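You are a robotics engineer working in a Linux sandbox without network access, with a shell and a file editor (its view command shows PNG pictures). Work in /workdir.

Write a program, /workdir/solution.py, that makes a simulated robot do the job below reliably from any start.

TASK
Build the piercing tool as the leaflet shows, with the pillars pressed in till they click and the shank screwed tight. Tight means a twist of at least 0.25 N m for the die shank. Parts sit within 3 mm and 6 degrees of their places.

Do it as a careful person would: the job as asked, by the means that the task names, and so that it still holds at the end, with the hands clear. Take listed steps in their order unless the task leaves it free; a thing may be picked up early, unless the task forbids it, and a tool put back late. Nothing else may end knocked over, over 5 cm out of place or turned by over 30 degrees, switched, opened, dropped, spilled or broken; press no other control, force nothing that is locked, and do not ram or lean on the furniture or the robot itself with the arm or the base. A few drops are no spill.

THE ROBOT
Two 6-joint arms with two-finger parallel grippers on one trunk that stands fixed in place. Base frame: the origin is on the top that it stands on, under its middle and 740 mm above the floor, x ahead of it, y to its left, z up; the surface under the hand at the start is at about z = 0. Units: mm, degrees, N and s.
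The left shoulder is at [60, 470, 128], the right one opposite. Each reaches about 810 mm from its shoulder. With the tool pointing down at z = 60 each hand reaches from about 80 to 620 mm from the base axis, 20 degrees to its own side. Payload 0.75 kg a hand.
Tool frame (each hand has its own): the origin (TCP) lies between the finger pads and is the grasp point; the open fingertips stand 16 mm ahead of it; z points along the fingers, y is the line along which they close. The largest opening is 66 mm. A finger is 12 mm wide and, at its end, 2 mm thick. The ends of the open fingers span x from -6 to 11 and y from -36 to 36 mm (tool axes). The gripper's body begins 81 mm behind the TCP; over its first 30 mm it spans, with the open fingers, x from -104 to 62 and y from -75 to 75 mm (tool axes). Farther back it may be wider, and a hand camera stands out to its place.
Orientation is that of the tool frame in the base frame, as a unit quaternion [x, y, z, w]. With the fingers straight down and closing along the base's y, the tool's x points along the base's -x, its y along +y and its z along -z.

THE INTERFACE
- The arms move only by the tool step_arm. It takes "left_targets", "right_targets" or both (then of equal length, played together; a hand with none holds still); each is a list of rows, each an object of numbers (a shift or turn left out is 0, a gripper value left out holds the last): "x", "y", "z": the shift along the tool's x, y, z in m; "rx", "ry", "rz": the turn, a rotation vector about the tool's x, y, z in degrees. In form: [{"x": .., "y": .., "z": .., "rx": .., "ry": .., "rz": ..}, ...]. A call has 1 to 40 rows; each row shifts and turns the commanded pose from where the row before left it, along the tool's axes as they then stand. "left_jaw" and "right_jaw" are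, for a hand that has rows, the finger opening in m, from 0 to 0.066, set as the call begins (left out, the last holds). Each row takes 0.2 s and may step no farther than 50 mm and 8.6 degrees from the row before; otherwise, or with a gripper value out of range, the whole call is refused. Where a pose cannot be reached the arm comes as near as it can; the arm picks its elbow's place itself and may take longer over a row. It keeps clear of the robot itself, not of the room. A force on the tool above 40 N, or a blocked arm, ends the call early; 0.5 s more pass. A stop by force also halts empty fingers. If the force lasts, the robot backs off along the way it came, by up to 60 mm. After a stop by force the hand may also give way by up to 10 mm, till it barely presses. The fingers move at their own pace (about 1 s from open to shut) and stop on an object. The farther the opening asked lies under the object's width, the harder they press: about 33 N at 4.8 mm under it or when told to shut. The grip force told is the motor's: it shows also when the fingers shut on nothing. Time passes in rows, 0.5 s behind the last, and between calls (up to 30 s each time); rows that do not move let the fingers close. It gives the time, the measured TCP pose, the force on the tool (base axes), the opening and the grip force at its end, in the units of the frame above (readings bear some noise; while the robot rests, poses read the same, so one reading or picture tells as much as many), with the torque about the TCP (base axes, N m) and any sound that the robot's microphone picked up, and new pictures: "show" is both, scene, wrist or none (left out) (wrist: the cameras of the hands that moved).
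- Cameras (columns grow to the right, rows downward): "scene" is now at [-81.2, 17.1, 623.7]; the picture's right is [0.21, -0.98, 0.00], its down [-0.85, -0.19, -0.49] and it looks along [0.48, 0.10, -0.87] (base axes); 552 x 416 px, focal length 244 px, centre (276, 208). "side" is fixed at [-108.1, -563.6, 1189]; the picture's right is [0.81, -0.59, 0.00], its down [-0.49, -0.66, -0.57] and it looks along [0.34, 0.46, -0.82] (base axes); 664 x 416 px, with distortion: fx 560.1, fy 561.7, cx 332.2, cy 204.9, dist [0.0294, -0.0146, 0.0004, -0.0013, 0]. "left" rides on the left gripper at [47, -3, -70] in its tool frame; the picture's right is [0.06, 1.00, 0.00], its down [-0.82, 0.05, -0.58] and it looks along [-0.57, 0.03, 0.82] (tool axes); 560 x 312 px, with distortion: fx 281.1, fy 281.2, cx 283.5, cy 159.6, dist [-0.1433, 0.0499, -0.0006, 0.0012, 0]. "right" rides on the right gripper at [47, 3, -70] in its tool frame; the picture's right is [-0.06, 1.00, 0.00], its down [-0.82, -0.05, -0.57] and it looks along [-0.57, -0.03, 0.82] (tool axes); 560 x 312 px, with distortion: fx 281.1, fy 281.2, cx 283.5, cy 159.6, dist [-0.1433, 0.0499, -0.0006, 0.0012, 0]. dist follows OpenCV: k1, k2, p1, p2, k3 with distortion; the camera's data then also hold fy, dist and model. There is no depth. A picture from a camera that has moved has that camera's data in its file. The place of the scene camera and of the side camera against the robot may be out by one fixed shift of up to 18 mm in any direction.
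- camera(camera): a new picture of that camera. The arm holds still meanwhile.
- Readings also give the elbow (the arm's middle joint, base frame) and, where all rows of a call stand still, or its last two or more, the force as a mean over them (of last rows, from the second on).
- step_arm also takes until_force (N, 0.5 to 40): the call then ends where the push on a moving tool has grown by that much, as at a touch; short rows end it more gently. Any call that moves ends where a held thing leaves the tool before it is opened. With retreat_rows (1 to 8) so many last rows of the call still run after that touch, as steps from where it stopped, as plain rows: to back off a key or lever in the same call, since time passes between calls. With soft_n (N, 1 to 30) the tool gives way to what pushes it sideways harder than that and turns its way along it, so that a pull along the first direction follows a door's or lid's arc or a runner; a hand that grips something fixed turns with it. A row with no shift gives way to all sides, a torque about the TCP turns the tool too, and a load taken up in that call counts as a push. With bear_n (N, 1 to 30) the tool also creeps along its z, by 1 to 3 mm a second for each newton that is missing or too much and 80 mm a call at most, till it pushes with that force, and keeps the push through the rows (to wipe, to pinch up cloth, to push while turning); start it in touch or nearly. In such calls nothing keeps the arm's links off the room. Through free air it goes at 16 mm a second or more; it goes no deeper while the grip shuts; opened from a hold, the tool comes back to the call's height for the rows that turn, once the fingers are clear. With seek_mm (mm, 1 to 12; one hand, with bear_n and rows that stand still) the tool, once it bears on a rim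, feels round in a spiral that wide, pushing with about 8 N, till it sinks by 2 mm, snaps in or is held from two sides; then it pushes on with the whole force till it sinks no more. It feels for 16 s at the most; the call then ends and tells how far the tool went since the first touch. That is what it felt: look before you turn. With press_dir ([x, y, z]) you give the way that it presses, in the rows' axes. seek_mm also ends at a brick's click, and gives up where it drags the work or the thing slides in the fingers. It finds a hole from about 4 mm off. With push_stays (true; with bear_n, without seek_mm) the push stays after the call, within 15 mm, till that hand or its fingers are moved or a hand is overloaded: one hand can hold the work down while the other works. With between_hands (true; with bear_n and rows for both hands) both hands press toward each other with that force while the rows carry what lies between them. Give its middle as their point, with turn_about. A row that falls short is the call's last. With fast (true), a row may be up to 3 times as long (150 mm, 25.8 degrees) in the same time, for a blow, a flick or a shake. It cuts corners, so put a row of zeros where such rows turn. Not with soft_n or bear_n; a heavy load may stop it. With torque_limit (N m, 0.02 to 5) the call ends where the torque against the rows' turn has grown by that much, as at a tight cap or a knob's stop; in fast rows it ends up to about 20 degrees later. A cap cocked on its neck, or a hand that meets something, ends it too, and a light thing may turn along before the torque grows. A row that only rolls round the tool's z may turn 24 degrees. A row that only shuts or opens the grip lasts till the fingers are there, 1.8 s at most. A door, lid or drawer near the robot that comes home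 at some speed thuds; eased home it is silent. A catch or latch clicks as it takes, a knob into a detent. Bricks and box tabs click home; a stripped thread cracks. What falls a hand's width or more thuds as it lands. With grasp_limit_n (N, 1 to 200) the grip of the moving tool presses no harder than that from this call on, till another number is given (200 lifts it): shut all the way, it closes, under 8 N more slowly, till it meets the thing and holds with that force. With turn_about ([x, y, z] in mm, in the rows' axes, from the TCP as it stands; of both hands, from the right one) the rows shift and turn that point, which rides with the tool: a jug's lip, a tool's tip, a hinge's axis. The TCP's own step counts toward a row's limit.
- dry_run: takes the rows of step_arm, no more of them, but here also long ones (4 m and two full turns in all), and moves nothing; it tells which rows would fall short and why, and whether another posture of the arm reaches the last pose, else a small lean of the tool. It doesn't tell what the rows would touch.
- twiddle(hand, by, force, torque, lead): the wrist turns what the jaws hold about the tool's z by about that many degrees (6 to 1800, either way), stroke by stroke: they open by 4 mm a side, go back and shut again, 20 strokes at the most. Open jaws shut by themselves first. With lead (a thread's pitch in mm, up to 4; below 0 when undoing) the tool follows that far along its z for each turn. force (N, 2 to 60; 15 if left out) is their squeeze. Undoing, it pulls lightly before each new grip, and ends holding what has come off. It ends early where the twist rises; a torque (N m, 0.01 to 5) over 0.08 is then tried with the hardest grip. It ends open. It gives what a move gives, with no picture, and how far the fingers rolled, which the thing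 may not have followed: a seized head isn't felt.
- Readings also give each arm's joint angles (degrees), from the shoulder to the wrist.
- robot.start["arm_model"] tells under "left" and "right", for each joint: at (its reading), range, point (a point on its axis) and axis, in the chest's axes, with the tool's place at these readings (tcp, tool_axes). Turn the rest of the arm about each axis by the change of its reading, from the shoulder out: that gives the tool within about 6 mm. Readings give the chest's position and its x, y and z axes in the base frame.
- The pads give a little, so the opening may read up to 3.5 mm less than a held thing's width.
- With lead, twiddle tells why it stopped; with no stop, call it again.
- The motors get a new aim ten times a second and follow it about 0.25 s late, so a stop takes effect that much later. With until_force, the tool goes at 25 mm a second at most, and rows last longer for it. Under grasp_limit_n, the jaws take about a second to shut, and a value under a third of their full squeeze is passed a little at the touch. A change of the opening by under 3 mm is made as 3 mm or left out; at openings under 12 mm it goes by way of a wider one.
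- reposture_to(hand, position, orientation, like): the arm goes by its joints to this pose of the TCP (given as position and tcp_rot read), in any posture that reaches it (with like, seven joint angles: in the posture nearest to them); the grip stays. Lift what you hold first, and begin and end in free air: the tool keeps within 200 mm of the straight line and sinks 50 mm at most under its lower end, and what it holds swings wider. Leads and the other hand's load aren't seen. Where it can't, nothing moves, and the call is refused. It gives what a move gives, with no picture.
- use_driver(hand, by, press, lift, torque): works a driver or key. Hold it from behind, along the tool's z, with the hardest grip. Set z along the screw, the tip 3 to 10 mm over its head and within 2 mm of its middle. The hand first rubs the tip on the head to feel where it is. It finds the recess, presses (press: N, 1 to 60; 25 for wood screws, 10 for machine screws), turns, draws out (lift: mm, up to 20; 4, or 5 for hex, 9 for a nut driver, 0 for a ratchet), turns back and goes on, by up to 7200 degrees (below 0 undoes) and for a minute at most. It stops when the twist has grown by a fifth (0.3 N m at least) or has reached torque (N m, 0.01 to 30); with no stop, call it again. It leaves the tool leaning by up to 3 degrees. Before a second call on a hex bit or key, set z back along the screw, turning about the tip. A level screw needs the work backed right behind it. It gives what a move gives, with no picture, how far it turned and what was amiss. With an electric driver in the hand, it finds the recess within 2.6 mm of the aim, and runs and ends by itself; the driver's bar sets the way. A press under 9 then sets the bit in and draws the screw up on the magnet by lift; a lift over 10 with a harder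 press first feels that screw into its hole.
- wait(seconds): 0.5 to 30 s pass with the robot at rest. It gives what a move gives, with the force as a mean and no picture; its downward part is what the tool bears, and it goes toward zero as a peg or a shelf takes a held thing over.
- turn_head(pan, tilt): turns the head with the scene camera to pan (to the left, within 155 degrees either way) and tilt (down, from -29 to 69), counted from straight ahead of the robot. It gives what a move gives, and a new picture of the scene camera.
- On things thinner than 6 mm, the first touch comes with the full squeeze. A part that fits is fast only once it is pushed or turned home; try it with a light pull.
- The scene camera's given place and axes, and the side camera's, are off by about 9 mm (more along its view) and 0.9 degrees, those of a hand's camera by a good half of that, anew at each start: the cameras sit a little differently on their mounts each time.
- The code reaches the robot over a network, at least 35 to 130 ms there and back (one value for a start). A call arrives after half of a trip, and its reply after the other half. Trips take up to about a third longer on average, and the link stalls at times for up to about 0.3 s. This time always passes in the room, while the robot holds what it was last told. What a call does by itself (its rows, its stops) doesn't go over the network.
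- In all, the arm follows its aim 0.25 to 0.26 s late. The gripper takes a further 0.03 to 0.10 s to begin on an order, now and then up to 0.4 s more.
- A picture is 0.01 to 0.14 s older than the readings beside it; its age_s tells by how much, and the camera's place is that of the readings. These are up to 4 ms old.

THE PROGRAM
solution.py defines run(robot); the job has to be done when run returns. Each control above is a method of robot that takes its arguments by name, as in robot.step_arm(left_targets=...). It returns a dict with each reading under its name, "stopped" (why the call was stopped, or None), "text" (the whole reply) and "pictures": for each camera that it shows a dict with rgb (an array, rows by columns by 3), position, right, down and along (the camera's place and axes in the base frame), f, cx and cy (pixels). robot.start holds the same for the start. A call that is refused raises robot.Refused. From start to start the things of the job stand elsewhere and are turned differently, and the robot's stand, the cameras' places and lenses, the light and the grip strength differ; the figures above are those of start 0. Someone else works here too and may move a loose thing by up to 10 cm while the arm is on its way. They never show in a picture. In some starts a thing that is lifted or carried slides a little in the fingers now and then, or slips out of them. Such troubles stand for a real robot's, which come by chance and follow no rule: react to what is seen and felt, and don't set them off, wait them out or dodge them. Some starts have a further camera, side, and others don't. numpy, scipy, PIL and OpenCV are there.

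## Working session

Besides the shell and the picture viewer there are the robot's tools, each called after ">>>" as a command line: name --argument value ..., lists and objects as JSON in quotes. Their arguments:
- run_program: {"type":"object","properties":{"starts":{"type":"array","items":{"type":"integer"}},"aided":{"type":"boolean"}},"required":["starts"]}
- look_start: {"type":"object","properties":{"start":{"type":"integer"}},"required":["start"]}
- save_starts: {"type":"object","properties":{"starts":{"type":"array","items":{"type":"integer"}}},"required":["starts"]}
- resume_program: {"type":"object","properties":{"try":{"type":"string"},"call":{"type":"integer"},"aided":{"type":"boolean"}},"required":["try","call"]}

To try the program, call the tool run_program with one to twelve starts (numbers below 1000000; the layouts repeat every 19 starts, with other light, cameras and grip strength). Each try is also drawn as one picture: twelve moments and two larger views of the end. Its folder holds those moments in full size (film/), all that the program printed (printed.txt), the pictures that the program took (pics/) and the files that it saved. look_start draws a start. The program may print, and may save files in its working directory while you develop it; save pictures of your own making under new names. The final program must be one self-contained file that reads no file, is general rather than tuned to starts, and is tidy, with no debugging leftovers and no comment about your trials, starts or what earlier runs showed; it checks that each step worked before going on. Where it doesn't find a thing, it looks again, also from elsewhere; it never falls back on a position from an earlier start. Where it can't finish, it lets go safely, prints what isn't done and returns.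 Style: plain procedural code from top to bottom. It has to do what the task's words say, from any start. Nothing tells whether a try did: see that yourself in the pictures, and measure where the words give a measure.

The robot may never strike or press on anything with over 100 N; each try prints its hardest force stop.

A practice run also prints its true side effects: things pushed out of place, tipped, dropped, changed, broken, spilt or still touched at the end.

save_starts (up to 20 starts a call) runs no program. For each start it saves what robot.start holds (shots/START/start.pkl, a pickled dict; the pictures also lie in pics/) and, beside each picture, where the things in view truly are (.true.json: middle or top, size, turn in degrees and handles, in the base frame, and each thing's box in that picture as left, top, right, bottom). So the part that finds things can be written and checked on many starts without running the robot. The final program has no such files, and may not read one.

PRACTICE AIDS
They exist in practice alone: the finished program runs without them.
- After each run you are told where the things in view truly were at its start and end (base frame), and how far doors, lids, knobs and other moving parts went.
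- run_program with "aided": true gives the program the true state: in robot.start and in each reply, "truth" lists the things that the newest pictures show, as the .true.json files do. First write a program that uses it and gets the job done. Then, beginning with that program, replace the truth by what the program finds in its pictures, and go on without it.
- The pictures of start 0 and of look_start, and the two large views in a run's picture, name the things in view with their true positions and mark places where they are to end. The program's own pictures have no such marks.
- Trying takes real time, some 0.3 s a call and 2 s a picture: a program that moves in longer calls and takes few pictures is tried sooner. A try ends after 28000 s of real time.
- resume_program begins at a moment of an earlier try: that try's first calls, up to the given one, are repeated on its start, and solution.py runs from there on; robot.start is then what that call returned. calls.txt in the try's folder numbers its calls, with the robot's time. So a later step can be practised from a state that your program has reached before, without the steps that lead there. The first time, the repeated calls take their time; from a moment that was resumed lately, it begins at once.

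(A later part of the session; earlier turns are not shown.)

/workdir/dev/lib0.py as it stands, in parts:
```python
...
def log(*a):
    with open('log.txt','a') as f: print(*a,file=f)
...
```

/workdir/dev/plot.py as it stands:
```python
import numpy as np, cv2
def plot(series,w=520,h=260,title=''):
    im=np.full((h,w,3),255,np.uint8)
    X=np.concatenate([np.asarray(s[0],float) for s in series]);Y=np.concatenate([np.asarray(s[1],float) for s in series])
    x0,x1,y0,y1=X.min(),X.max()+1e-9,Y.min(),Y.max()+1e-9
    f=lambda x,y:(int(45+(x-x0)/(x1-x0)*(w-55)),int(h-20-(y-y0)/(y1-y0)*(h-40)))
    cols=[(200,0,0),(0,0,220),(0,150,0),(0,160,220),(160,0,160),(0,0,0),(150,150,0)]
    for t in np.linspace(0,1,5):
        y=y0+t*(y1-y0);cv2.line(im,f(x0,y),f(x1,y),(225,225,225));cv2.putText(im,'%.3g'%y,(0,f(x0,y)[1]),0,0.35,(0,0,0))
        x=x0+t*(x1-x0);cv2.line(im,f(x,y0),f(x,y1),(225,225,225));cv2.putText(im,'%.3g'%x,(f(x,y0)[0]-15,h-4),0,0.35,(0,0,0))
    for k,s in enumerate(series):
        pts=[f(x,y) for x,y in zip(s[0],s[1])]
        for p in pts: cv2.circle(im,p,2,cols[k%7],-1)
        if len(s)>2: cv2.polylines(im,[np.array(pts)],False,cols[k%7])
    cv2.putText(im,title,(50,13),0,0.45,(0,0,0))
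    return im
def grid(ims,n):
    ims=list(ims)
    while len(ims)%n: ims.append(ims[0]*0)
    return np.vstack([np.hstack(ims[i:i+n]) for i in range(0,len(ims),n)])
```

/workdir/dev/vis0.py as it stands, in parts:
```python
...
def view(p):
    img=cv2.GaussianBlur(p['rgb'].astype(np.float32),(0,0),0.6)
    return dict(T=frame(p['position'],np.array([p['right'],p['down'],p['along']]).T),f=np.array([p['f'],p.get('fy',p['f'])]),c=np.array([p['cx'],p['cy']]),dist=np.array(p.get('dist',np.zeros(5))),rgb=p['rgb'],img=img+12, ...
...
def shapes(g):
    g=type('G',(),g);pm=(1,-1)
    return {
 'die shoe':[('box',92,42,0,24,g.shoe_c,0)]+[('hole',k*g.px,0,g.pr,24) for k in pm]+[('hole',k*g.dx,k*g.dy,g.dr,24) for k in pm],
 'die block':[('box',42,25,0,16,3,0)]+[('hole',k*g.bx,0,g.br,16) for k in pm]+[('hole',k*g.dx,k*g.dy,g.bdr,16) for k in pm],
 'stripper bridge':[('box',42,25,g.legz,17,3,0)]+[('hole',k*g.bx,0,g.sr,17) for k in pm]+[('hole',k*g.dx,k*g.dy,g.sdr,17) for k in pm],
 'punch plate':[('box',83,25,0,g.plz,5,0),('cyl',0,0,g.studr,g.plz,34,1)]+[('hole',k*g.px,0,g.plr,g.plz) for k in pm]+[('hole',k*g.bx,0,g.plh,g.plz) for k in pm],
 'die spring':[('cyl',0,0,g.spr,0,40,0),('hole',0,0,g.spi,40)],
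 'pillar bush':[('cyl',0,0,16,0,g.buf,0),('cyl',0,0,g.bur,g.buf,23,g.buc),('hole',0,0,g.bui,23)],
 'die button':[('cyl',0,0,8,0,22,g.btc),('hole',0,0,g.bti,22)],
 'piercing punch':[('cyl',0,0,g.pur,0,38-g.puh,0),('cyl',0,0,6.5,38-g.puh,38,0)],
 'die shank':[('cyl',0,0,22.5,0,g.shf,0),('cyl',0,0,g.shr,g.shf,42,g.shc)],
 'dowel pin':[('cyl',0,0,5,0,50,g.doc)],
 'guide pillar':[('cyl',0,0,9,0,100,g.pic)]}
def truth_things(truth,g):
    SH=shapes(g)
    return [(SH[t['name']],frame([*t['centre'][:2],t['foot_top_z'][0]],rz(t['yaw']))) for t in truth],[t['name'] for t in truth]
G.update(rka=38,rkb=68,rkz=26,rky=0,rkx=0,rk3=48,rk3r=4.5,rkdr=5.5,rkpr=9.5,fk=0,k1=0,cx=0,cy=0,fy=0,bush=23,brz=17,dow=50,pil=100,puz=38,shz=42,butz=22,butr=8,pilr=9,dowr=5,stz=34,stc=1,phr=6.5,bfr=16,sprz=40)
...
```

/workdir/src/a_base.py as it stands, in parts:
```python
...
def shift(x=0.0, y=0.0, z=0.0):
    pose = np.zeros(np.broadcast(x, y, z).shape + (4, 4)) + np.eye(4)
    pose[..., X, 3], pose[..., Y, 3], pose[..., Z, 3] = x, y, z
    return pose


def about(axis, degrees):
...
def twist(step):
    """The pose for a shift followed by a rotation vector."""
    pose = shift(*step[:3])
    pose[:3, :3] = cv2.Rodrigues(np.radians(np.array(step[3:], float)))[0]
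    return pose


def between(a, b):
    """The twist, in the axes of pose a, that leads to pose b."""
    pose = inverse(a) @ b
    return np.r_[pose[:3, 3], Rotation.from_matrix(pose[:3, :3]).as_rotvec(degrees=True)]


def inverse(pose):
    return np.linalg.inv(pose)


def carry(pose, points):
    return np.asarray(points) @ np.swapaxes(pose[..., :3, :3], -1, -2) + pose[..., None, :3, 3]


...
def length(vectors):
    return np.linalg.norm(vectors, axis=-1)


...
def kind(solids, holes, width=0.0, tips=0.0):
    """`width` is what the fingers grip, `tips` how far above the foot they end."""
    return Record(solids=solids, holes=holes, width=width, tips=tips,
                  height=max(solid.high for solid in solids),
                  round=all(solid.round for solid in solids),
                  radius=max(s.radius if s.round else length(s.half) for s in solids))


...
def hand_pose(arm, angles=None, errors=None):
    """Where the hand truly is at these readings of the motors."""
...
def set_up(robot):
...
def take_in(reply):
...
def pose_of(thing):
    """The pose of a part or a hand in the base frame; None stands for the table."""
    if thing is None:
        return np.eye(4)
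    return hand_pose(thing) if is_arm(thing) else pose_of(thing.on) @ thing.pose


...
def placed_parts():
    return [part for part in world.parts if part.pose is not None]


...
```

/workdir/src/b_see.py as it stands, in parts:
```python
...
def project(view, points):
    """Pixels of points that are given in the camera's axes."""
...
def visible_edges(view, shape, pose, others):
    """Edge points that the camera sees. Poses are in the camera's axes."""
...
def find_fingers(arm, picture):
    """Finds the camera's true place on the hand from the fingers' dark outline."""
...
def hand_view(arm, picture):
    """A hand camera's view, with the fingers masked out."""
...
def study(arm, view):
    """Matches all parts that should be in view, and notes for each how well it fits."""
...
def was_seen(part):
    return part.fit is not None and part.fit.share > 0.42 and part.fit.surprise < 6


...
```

```bash
cd /workdir/src; cat > z_dbg.py <<'E'

# ================================================================ development only
import pickle, time
np.set_printoptions(suppress=True, precision=2, linewidth=200)
NAMES = {'die shoe':'shoe','die block':'block','stripper bridge':'bridge','punch plate':'plate','dowel pin':'dowel','die button':'button','die spring':'spring','pillar bush':'bush','piercing punch':'punch','die shank':'shank','guide pillar':'pillar'}
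def true_poses(truth):
    out = [(NAMES[t['name']], shift(*t['centre'][:2], t['foot_top_z'][0]) @ about(Z, t['yaw'])) for t in truth]
    d = [t for t in truth if t['name'] == 'dowel pin']
    T = shift(*np.mean([t['centre'][:2] for t in d], 0), 0) @ about(Z, d[0]['yaw'] + 90)
    return out + [('rack', T), ('pillar', T @ shift(48, -23, 6))]
def from_truth(truth, noise=0.0, doubt=2.0):
    rng = np.random.default_rng(1)
    for name, T in true_poses(truth):
        part = [p for p in world.parts if p.name == name and p.pose is None][0]
        T = T @ twist(noise * rng.standard_normal(6) * [1, 1, 0, 0, 0, 1])
        if name in ('dowel', 'pillar'): put(part, None, T, [doubt, doubt, 0.2, 1, 1, 0.1])
        else: put(part, None, T, [doubt, doubt, 0.05, 0.03, 0.03, 0.1 if part.kind.round else doubt])
def overlay(arm, view, zoom=2):
    im = cv2.resize((255 * (np.clip(view.image[:, :, ::-1] - 12, 0, 255) / 255.) ** 0.7).astype(np.uint8), None, fx=zoom, fy=zoom, interpolation=cv2.INTER_CUBIC)
    m = cv2.resize(view.free, None, fx=zoom, fy=zoom, interpolation=cv2.INTER_NEAREST)
    cv2.drawContours(im, cv2.findContours(m, cv2.RETR_LIST, cv2.CHAIN_APPROX_NONE)[0], -1, (120, 60, 0), 1)
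    into = inverse(hand_pose(arm) @ arm.camera)
    P = [(p, into @ pose_of(p)) for p in placed_parts()]
    for p, T in P:
        e = visible_edges(view, p.kind, T, [(o.kind, U) for o, U in P if o is not p])
        if not len(e): continue
        u = project(view, carry(T, e[:, :3]))
        for q in u: cv2.circle(im, tuple((((q + .5) * zoom - .5) * 8).round().astype(int)), 8, (0, 0, 255) if was_seen(p) else (255, 0, 255), -1, cv2.LINE_AA, 3)
        if p.fit is not None: cv2.putText(im, '%.2f' % p.fit.share, tuple((u.max(0) * zoom).astype(int)), 0, 0.4, (255, 255, 0))
    return im
def fits():
    return ' '.join('%s:%.2f/%.1f/%.1f' % (p.name, p.fit.share, p.fit.spread, p.fit.surprise) for p in world.parts if p.fit is not None)
E
cd ../dev; cat > e1.py <<'E'
for f in ('a_base','b_see','z_dbg'): exec(open(f'/workdir/src/{f}.py').read())
from plot import grid
L=pickle.load(open('../runs/008_start1/log.pkl','rb'))
st=pickle.load(open('../shots/1/start.pkl','rb'))
set_up(Record(start=st))
for arm in world.arms:
    c,share=find_fingers(arm,st['pictures'][arm.name]);print(between(arm.camera,c),share);arm.camera=c
from_truth(L[3]['r']['truth'],2,3);ims=[]
for i,l in enumerate(L):
    h=l['h'];r=l['r']
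    if h not in r.get('pictures',{}): continue
    take_in(r);arm=world.arms[h=='right'];t=time.time()
    b=hand_pose(arm)
    v=hand_view(arm,r['pictures'][h]);study(arm,v)
    print(i,h[0],'%.2fs'%(time.time()-t),between(b,hand_pose(arm)).round(1),fits())
    if i in (3,13,21,60,74,89): ims.append(overlay(arm,v,1.4))
for arm in world.arms: print(arm.errors)
T=true_poses(L[3]['r']['truth'])
for p in world.parts: print(p.name,min((between(t,p.pose) for n,t in T if n==p.name),key=lambda d:length(d[:3])))
cv2.imwrite('../v/a.png',grid(ims,2))
E
python e1.py | cut -c1-250
```

```text
[ 3.74  0.46 10.71 -0.13  0.08  0.04] 0.9995714426040649
[-0.94  3.75  0.22  0.07 -0.04 -0.04] 0.8947621583938599
3 l 0.27s [ 2.9  1.5 -1.7  2.5  2.2 -0.9] shoe:0.97/26.6/1.5 rack:1.00/6.4/1.6 spring:0.90/5.1/0.7 bush:0.66/3.4/0.7 button:0.69/4.7/0.4 punch:1.00/5.4/0.7
4 l 0.22s [-0.1  0.7 -0.1  0.3  0.2 -0.1] shoe:0.91/2.7/0.7 rack:0.96/0.6/1.2 plate:1.00/6.6/1.1 dowel:0.90/3.6/2.1 bush:0.90/0.5/0.2 bush:0.78/2.7/0.5
5 l 0.22s [ 0.1 -0.1 -0.1  0.1 -0.1 -0. ] shoe:0.97/1.7/0.4 rack:0.98/0.5/0.5 plate:0.95/0.7/1.3 dowel:0.85/0.6/1.0 bush:0.87/0.8/0.5 punch:0.97/3.4/0.9 dowel:0.92/3.2/1.1 bush:0.89/0.5/0.2 punch:0.98/0.4/0.5
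6 l 0.15s [-0.3 -0.3  0.4  0.   0.2  0.1] shoe:0.97/2.3/0.9 bush:0.73/0.7/0.3
7 l 0.16s [-0.1 -0.2 -0.3 -0.1 -0.   0. ] shoe:0.99/1.4/0.7 bridge:0.76/2.7/0.3 spring:0.96/0.5/0.7 bush:0.81/0.9/0.9 button:0.67/0.4/0.5
8 l 0.20s [ 0.  -0.1 -0.3  0.1 -0.   0. ] shoe:0.89/3.3/0.4 rack:0.98/0.5/0.9 dowel:0.73/0.4/0.2 pillar:0.91/2.5/0.4 bush:0.90/0.4/0.5 dowel:0.75/0.4/0.4
11 l 0.23s [ 0.9  0.3 -0.7 -0.1 -0.  -0.2] shoe:0.99/2.0/0.7 block:0.94/4.6/0.9 plate:1.00/1.0/0.5 spring:0.98/0.5/0.8 bush:0.81/0.4/0.6 button:0.70/0.3/0.1 spring:1.00/1.9/0.7
12 l 0.17s [ 0.  -0.3  0.1  0.1 -0.   0.1] shoe:1.00/1.4/0.5 block:0.91/0.8/0.6 bridge:0.76/1.9/1.5 plate:0.95/0.6/0.5 punch:1.00/0.3/0.9
13 l 0.06s [ 0.1 -0.3  0.3  0.  -0.1  0.1] block:0.85/1.0/0.5 plate:0.97/1.3/0.7 punch:0.94/0.4/1.1
14 l 0.17s [ 0.2  0.5  0.1  0.   0.1 -0.1] block:0.89/1.9/0.9 bridge:0.83/0.7/0.8 spring:1.00/0.5/0.3 button:0.74/0.4/0.2
15 l 0.15s [ 0.1 -0.4 -0.2  0.   0.  -0.2] block:0.86/1.2/0.9 bridge:0.84/0.6/0.5 shank:0.97/2.3/1.3
16 l 0.05s [ 0.4  0.2 -0.2  0.1  0.   0.2] block:0.86/1.4/1.0 bridge:0.77/0.9/1.1
17 l 0.25s [-0.4 -0.4 -0.3 -0.2 -0.   0.2] shoe:0.99/1.5/0.8 rack:0.93/0.3/0.3 block:0.95/0.9/0.7 bridge:0.65/0.8/0.9 plate:1.00/0.5/0.2 dowel:0.75/0.2/0.3 bush:0.73/0.2/0.4 punch:0.88/0.2/0.6 dowel:0.96/0.2/0.2 bush:0.79/0.3/1.0 punch:0.96/0.2/0.6
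20 l 0.19s [ 0.1  0.2 -0.3  0.1  0.  -0.3] block:0.96/1.9/0.7 bridge:0.98/0.8/0.9 shank:0.78/0.9/0.9 button:0.80/1.9/2.0 spring:0.96/0.4/1.1 button:0.77/0.3/0.8 spring:0.98/0.6/0.7
21 l 0.08s [ 0.3  0.3  0.2 -0.1  0.1  0.1] shoe:1.00/1.3/0.6 block:0.80/0.6/0.6 bridge:0.96/0.6/0.7 spring:0.96/0.4/0.4 punch:0.97/0.3/0.9 button:0.75/0.3/0.1
22 l 0.07s [ 0.3 -0.2  0.1 -0.1 -0.2  0. ] shoe:1.00/1.3/0.6 block:0.99/0.5/0.9 bridge:0.98/0.6/1.6 spring:0.91/0.6/0.5
23 l 0.17s [-0.2 -0.2 -0.1  0.1  0.1 -0.1] bridge:0.86/1.6/0.4 shank:0.81/0.7/0.8 spring:0.80/0.6/0.3
24 l 0.05s [-0.5 -0.  -0.  -0.  -0.  -0.1] bridge:0.86/1.2/0.9 shank:0.84/0.6/0.4
25 l 0.17s [ 0.6  0.3  0.3  0.  -0.   0. ] shoe:1.00/1.7/0.5 block:1.00/1.1/0.5 bridge:0.98/0.7/0.5 shank:0.80/0.8/0.7 spring:0.94/0.4/0.6 button:0.82/0.3/0.3
26 l 0.12s [-0.4 -0.3 -0.6  0.   0.1  0.1] shoe:0.99/1.5/0.6 rack:0.86/0.3/0.6 block:1.00/0.9/0.1 bridge:0.87/0.8/0.7 dowel:0.83/0.2/0.5 pillar:0.93/0.3/0.2 spring:0.96/0.3/0.4 bush:0.85/0.2/0.1 dowel:0.82/0.2/0.6 button:0.79/0.2/0.5 pillar:0.88/1.3/
28 l 0.22s [-0.1 -0.1  0.2  0.   0.   0.1] rack:0.97/0.6/0.7 plate:0.93/1.9/0.9 dowel:0.90/0.4/0.5 punch:0.94/0.4/0.9 dowel:0.94/0.4/0.2 bush:0.89/0.4/1.4 punch:0.94/0.3/0.7
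31 l 0.16s [-0.2  0.1  0.1 -0.1 -0.   0. ] spring:0.88/1.7/1.0 button:0.82/0.7/1.2 spring:0.88/1.0/0.9
32 l 0.10s [-0.   0.   0.   0.  -0.1 -0. ] shoe:0.99/1.4/0.7 rack:0.86/0.3/0.1 dowel:0.85/0.2/0.2 pillar:0.74/0.5/0.1 spring:0.95/0.9/0.7 bush:0.81/0.3/0.5 dowel:0.79/0.2/0.4 button:0.83/0.4/0.4 bush:0.76/0.3/0.4
33 l 0.16s [-0.2 -0.1  0.2 -0.   0.1 -0.1] bridge:0.83/2.3/0.2 button:0.77/0.7/0.8 spring:0.84/1.3/1.5 spring:0.94/0.8/1.4
35 l 0.15s [ 0.1  0.3 -0.2 -0.1 -0.   0.2] shoe:1.00/2.4/0.5 rack:1.00/1.0/0.4 pillar:1.00/0.9/0.8 bush:0.81/0.9/0.6
38 l 0.14s [ 0.6 -0.1  0.3  0.   0.  -0.1] button:0.76/1.8/1.0
39 l 0.16s [-0.4  0.   0.2  0.  -0.  -0.2] button:0.80/0.9/1.2 bush:0.86/1.5/0.6 spring:0.85/2.1/0.5
40 l 0.14s [ 0.1  0.2 -0.5  0.   0.   0.2] button:0.70/2.0/0.6
43 l 0.15s [-0.   0.1  0.2  0.  -0.1  0.1] bridge:0.84/2.2/0.4 shank:0.82/1.2/0.5 spring:0.98/0.6/0.6
44 l 0.15s [ 0.1 -0.2 -0.1 -0.1  0.  -0.1] shoe:0.97/1.5/0.6 rack:0.71/0.2/0.3 bridge:0.91/0.5/0.8 shank:0.80/0.9/0.9 dowel:0.94/0.1/0.1 button:0.67/0.3/0.6 pillar:0.71/0.2/0.2 spring:0.89/0.2/0.5 bush:0.71/0.2/0.3 punch:0.93/0.2/0.3 dowel:0.84/0.1/0
45 l 0.14s [-0.3 -0.1  0.2  0.   0.   0. ] shank:0.75/1.8/0.4
48 l 0.19s [-0.5 -0.1 -0.4  0.   0.   0. ] shoe:1.00/1.8/0.4 block:0.86/0.6/0.8 bridge:0.91/0.4/0.8 shank:0.82/0.3/0.2 button:0.66/0.2/0.1 spring:0.96/0.2/0.3 button:0.90/0.1/0.3 spring:0.95/0.2/0.6
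49 l 0.15s [ 0.  -0.   0.4 -0.1  0.  -0.1] button:0.70/0.2/0.4 bush:0.79/2.0/0.7 spring:0.95/0.5/0.6
50 l 0.08s [ 0.2  0.  -0.4  0.1  0.1  0.2] shoe:1.00/1.4/0.6 rack:1.00/1.0/0.8 dowel:0.84/0.3/0.4 button:0.84/0.2/0.5 pillar:0.95/0.4/0.2 bush:0.72/0.2/0.8 spring:0.98/0.5/0.1
51 l 0.13s [ 0.2 -0.1  0.1  0.  -0.  -0.2] shoe:0.95/1.0/0.2 block:0.88/0.3/0.2 bridge:0.84/0.3/0.4 plate:1.00/0.6/0.5 shank:0.91/0.3/0.2 button:0.75/0.2/0.3 spring:0.94/0.2/0.5 bush:0.70/0.2/0.3 punch:0.92/0.2/0.1 button:0.77/0.1/0.2 spring:0.94/0.2
52 l 0.18s [-0.2  0.6 -0.  -0.   0.  -0. ] block:0.84/1.8/0.3 bridge:0.91/0.5/1.0 shank:0.90/0.4/0.2 button:0.72/0.2/0.2 spring:0.95/0.3/0.3 spring:0.95/0.2/0.4
53 l 0.05s [-0.1 -0.5  0.1  0.  -0.  -0. ] button:0.69/0.4/0.2 spring:0.96/1.2/0.5
54 l 0.15s [ 0.3 -0.  -0.3 -0.  -0.   0. ] shoe:1.00/1.6/0.1 button:0.79/0.3/0.5 spring:0.97/0.8/0.5 spring:0.98/0.4/0.8
55 l 0.11s [ 0.   0.1  0.5 -0.1 -0.   0. ] shoe:1.00/1.2/0.3 block:0.90/0.4/0.8 bridge:0.73/0.4/0.8 plate:1.00/0.7/0.5 shank:0.86/0.4/0.4 button:0.83/0.2/0.5 spring:0.99/0.2/0.6 bush:0.72/0.3/0.7 punch:0.97/0.3/0.3 button:0.80/0.2/0.4 spring:0.95/0.2
57 l 0.18s [-0.3 -0.1 -0.4  0.2 -0.  -0.1] shoe:1.00/1.6/1.1 shank:0.79/0.9/0.3 button:0.60/0.2/0.4 spring:0.94/0.2/0.5 button:0.81/0.2/0.2 spring:0.88/0.2/0.4
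58 l 0.08s [ 0.2  0.1  0.2 -0.   0.   0. ] shoe:1.00/0.4/2.2 shank:0.79/0.3/1.2 button:0.72/0.2/0.6 spring:0.94/0.2/0.8 button:0.76/0.2/0.4 spring:0.93/0.2/0.9
59 l 0.08s [-0.1  0.1  0.  -0.   0.  -0. ] shoe:1.00/0.3/1.3 shank:0.75/0.3/0.6 button:0.62/0.2/0.7 spring:0.93/0.2/0.6 button:0.78/0.2/0.2 spring:0.91/0.2/0.8
60 l 0.08s [-0.   0.1 -0.  -0.   0.  -0. ] shoe:1.00/0.2/0.8 shank:0.76/0.2/0.8 button:0.70/0.2/0.7 spring:0.94/0.2/0.7 button:0.81/0.2/0.3 spring:0.90/0.2/0.7
61 l 0.08s [ 0.1  0.1  0.  -0.   0.  -0. ] shoe:0.99/0.2/1.0 shank:0.80/0.2/0.6 button:0.70/0.2/0.6 spring:0.92/0.2/0.6 button:0.83/0.2/0.3 spring:0.93/0.2/0.5
62 l 0.07s [ 0.1  0.   0.  -0.   0.   0. ] shoe:1.00/0.2/1.2 shank:0.73/0.2/0.8 button:0.56/0.2/0.1 spring:0.93/0.2/0.4 button:0.81/0.2/0.3
66 r 0.20s [ 5.2  0.7  0.7 -2.   1.6  1. ] shoe:1.00/24.8/1.7 rack:0.99/0.7/1.8 pillar:0.91/0.7/0.7 spring:1.00/0.6/0.6 bush:0.72/0.3/0.4 button:0.73/0.4/1.0 punch:0.89/0.5/0.5
67 r 0.18s [-0.4 -0.1 -0.2  0.   0.2 -0.1] shoe:0.91/2.3/0.7 rack:1.00/0.7/0.9 block:0.48/0.8/0.8 spring:0.93/0.5/0.1 spring:0.94/0.3/0.5
68 r 0.19s [ 0.3  0.2 -0.2  0.2  0.   0. ] shoe:0.99/1.5/0.4 block:0.75/0.6/0.4 bridge:0.87/0.4/0.2 spring:0.88/0.3/0.6 bush:0.83/0.7/1.7 button:0.75/0.2/0.4 spring:1.00/0.3/0.2
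69 r 0.19s [-0.3  0.2  0.4  0.1  0.1  0.1] shoe:0.94/1.7/0.9 rack:1.00/0.4/0.5 plate:0.89/0.7/1.6 dowel:0.91/0.3/0.9 bush:0.74/0.3/0.2 dowel:0.90/0.3/0.2
70 r 0.18s [-0.5  0.4 -0.1  0.1  0.  -0.1] shoe:0.99/2.8/0.9 rack:1.00/0.7/1.1 button:0.75/0.2/0.6 bush:0.83/0.4/0.4 spring:0.88/0.4/0.9
73 r 0.22s [ 1.5 -0.7 -0.5 -0.   0.  -0.1] shoe:0.89/1.6/0.9 rack:0.98/0.3/0.9 block:0.50/0.6/0.7 plate:0.93/0.9/1.6 dowel:0.77/0.2/0.4 bush:0.76/0.2/0.6 punch:0.92/0.2/0.5 dowel:0.86/0.3/0.2 bush:0.78/0.3/0.2 punch:0.95/0.2/0.8
74 r 0.08s [-0.   0.1 -0.  -0.  -0.1  0. ] shoe:0.99/1.3/0.3 block:0.92/0.4/0.6 bridge:0.50/0.3/0.2 plate:0.81/0.7/1.0 punch:0.86/0.3/0.3
75 r 0.17s [-0.1  0.2  0.5  0.2 -0.  -0. ] shoe:1.00/1.7/0.5 block:0.92/0.4/0.8 plate:0.91/0.9/1.3 punch:0.83/0.4/0.8 button:0.88/0.3/0.2
76 r 0.08s [-0.3 -0.4 -0.   0.  -0.   0.1] rack:1.00/0.6/0.5 plate:0.89/1.4/0.8 punch:0.91/0.3/0.4 bush:0.80/0.3/0.6 punch:0.93/0.2/0.4
77 r 0.06s [ 0.3 -0.2  0.1 -0.1  0.1 -0. ] shoe:1.00/1.4/0.5 rack:1.00/0.4/0.2 plate:0.97/0.7/0.9 punch:0.95/0.3/0.8
78 r 0.12s [ 0.1  0.7 -0.2  0.1 -0.1 -0.1] shoe:1.00/1.4/0.5 rack:0.98/0.3/0.4 plate:0.90/0.8/0.8 dowel:0.75/0.2/0.7 button:0.65/0.2/0.1 pillar:1.00/0.3/0.2 spring:0.88/0.3/0.4 bush:0.87/0.2/0.7 punch:0.83/0.2/0.4 button:0.63/0.2/0.1 spring:0.79/0.2/
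81 r 0.18s [-0.4 -0.2  0.1 -0.   0.1  0.1] shoe:1.00/1.5/0.4 rack:0.98/0.5/0.8 plate:1.00/1.0/0.5 bush:0.95/0.4/1.0 punch:0.85/0.4/0.4
82 r 0.09s [ 0.2  0.1 -0.1 -0.  -0.1 -0.1] shoe:0.98/1.3/0.6 rack:1.00/0.4/0.5 plate:0.92/1.0/1.1 dowel:0.73/0.3/0.7 button:0.77/0.3/0.2 pillar:0.97/0.4/0.1 bush:0.87/0.3/0.5 punch:0.83/0.4/0.8
85 r 0.08s [-0.6  0.   0.3 -0.   0.1  0. ] rack:0.90/1.5/1.0 dowel:0.86/0.5/0.8 punch:0.80/0.9/0.7 dowel:0.83/0.5/0.8 punch:0.60/0.5/0.9
86 r 0.20s [ 0.2  0.1  0.   0.  -0.   0. ] shoe:1.00/1.3/0.1 rack:0.98/0.6/1.3 plate:0.94/1.4/0.6 dowel:0.76/0.3/0.4 pillar:0.91/0.4/0.5 bush:0.86/0.3/1.0 dowel:0.63/0.4/0.5 pillar:0.83/2.5/0.8 bush:0.76/0.8/2.1 punch:0.80/0.5/0.9
89 r 0.18s [-0.3 -0.2  0.   0.  -0.   0.1] shoe:0.97/1.6/0.6 rack:0.94/0.7/0.9 dowel:0.79/0.4/0.6 pillar:0.71/0.6/0.6 dowel:0.76/0.4/0.2 pillar:0.79/1.1/0.7 bush:0.94/0.6/0.9
90 r 0.09s [ 0.3 -0.1 -0.  -0.1 -0.  -0.1] shoe:1.00/1.2/0.4 rack:0.95/0.6/0.8 dowel:0.78/0.3/0.3 button:0.96/0.4/0.5 pillar:0.71/0.5/0.5 bush:0.80/0.3/0.8 dowel:0.77/0.4/0.3 pillar:0.66/0.7/0.7
91 r 0.08s [-0.1  0.2  0.4  0.   0.   0. ] rack:0.94/1.1/0.9 dowel:0.54/0.3/0.4 pillar:0.83/0.6/0.5 bush:0.72/0.6/0.1 dowel:0.68/0.3/0.2 pillar:0.72/0.6/0.2 punch:0.96/0.4/0.4
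92 r 0.17s [-0.4 -0.  -0.2  0.1 -0.   0.1] shoe:0.96/1.6/0.8 rack:0.99/0.6/0.7 dowel:0.89/0.3/0.2 pillar:0.82/0.4/0.4 dowel:0.88/0.3/0.5 pillar:0.83/0.4/0.5 bush:0.75/0.7/1.0
95 r 0.20s [ 0.2  0.1 -0.3 -0.1 -0.  -0.1] shoe:1.00/1.7/0.4 rack:0.99/0.3/0.6 plate:1.00/0.5/0.3 dowel:0.85/0.2/0.3 pillar:0.75/0.2/0.1 punch:0.92/0.2/0.2 dowel:0.86/0.2/0.2 pillar:0.79/0.2/0.2 bush:0.58/0.2/0.6 punch:0.94/0.2/0.2
96 r 0.17s [ 0.2  0.3  0.   0.1 -0.   0.1] shoe:1.00/1.8/0.2 rack:0.99/0.5/0.4 dowel:0.62/0.2/0.5 pillar:0.85/0.3/0.7 bush:0.76/0.3/0.5 dowel:0.60/0.2/0.3
97 r 0.13s [ 0.3  0.1  0.1  0.  -0.  -0.1] shoe:0.99/1.0/0.3 rack:0.93/0.2/0.7 block:0.98/0.4/1.3 bridge:0.68/0.3/0.5 plate:0.94/0.4/0.6 dowel:0.92/0.1/0.4 pillar:0.79/0.2/0.1 bush:0.65/0.2/0.2 punch:0.95/0.2/0.2 dowel:0.84/0.2/0.6 button:0.87/0.2/0.
98 r 0.19s [-0.2 -0.5  0.2 -0.   0.1  0. ] rack:0.99/0.6/0.8 plate:0.98/1.5/0.6 pillar:0.73/0.3/0.4 dowel:0.86/0.2/0.2 pillar:0.73/0.3/0.3 bush:0.71/0.3/0.8 punch:0.94/0.2/0.3
99 r 0.06s [-0.2  0.2 -0.  -0.  -0.1  0.1] rack:0.98/1.4/0.4 dowel:0.91/0.4/0.4 bush:0.88/0.5/0.1 dowel:0.61/0.3/0.2
100 r 0.09s [ 0.1  0.1 -0.2 -0.1  0.   0. ] shoe:0.87/1.2/0.4 rack:0.92/0.6/0.8 dowel:0.73/0.3/0.2 pillar:0.80/0.4/0.4 bush:0.67/0.3/0.2 dowel:0.68/0.3/0.1 pillar:0.79/0.4/0.4 bush:0.87/0.5/0.4
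101 r 0.10s [ 0.1  0.1 -0.1  0.1 -0.  -0.1] shoe:1.00/1.1/0.3 rack:0.97/0.3/0.4 block:0.93/0.5/0.6 plate:0.96/0.6/0.3 dowel:0.83/0.2/0.2 pillar:0.93/0.2/0.1 bush:0.70/0.2/0.5 punch:0.95/0.2/0.2 dowel:0.78/0.2/0.1 pillar:0.87/0.2/0.1 punch:0.97/0.2/0.
103 r 0.11s [-0.1 -0.5  0.1 -0.1  0.   0.1] shoe:1.00/1.6/0.4 rack:0.99/0.3/0.3 punch:1.00/0.3/0.2 pillar:0.86/0.3/0.2 bush:0.75/0.3/0.5 punch:0.89/0.2/0.8
104 r 0.04s [ 0.1 -0.1  0.   0.  -0.  -0.1] shoe:1.00/0.3/2.0 rack:0.97/0.2/0.4 punch:0.97/0.2/0.2 bush:0.68/0.2/0.6 punch:0.96/0.2/0.6
105 r 0.04s [ 0.1 -0.1 -0.  -0.  -0.  -0. ] shoe:1.00/0.2/1.6 rack:0.99/0.2/0.9 punch:0.95/0.2/0.1 bush:0.84/0.2/0.3 punch:0.94/0.2/0.2
106 r 0.04s [ 0.1 -0.   0.1 -0.  -0.   0. ] shoe:1.00/0.2/0.5 rack:0.98/0.2/0.5 punch:0.94/0.2/0.4 bush:0.80/0.2/0.3 punch:0.95/0.2/0.2
107 r 0.04s [ 0. -0.  0. -0. -0. -0.] shoe:1.00/0.2/0.4 rack:0.99/0.2/0.2 punch:0.96/0.2/0.2 bush:0.76/0.2/0.2 punch:0.95/0.2/0.2
108 r 0.04s [-0.  -0.   0.1 -0.  -0.  -0. ] shoe:1.00/0.2/0.2 rack:0.99/0.2/0.1 punch:0.96/0.2/0.3 bush:0.74/0.2/0.1 punch:0.93/0.2/0.2
[ 0.95 -0.03 -0.   -3.48 -0.34 -0.77 -3.28  4.95 -0.87 -0.24  0.03  0.17 -0.06  0.06  0.92  0.1  -0.06 -0.04  0.07  0.26 -0.05  0.05 -0.   -0.03  0.07 -0.58 -0.48  1.36  1.33]
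[-0.51  0.5  -0.55  2.46 -0.38  0.83 -5.   -4.98 -2.08  0.14 -0.2  -0.09 -0.13  0.13  0.63 -0.03  0.21  0.03  0.07 -0.44  0.09 -0.09 -0.05 -0.09 -0.01 -0.58 -0.07  0.93  0.7 ]
shoe [-0.39  0.39 -0.04 -0.02  0.    0.19]
rack [ 0.52 -0.42 -0.04  0.   -0.03  0.01]
block [ 0.1  -0.17 -0.01 -0.01 -0.01 -0.14]
bridge [ 0.42 -1.49  0.02 -0.01  0.01  0.5 ]
plate [-0.59 -0.89 -0.01  0.01  0.01  0.16]
shank [-2.03 -0.52  0.01  0.    0.    0.94]
dowel [ 0.09  0.73 -0.03  0.03  0.31  0.43]
button [-1.42 -0.37 -0.01  0.    0.    1.33]
pillar [ 0.28  0.84 -0.05  0.05  0.06 -4.5 ]
spring [ 0.5  -0.68 -0.   -0.01  0.01 -1.37]
bush [-0.59 -0.89  0.01  0.   -0.   -1.01]
punch [-0.16 -0.71  0.04  0.   -0.   -1.  ]
dowel [ 0.63  0.9  -0.02  0.24 -0.22 -0.63]
button [-0.61  0.27 -0.02  0.    0.   -0.93]
pillar [ 0.98 -0.46 -0.05  0.01 -0.14 -3.03]
spring [-0.64  1.59  0.01  0.01 -0.   -0.6 ]
bush [-0.82  1.18  0.02 -0.   -0.   -2.96]
punch [ 0.27  0.96  0.03  0.    0.   -2.39]
```

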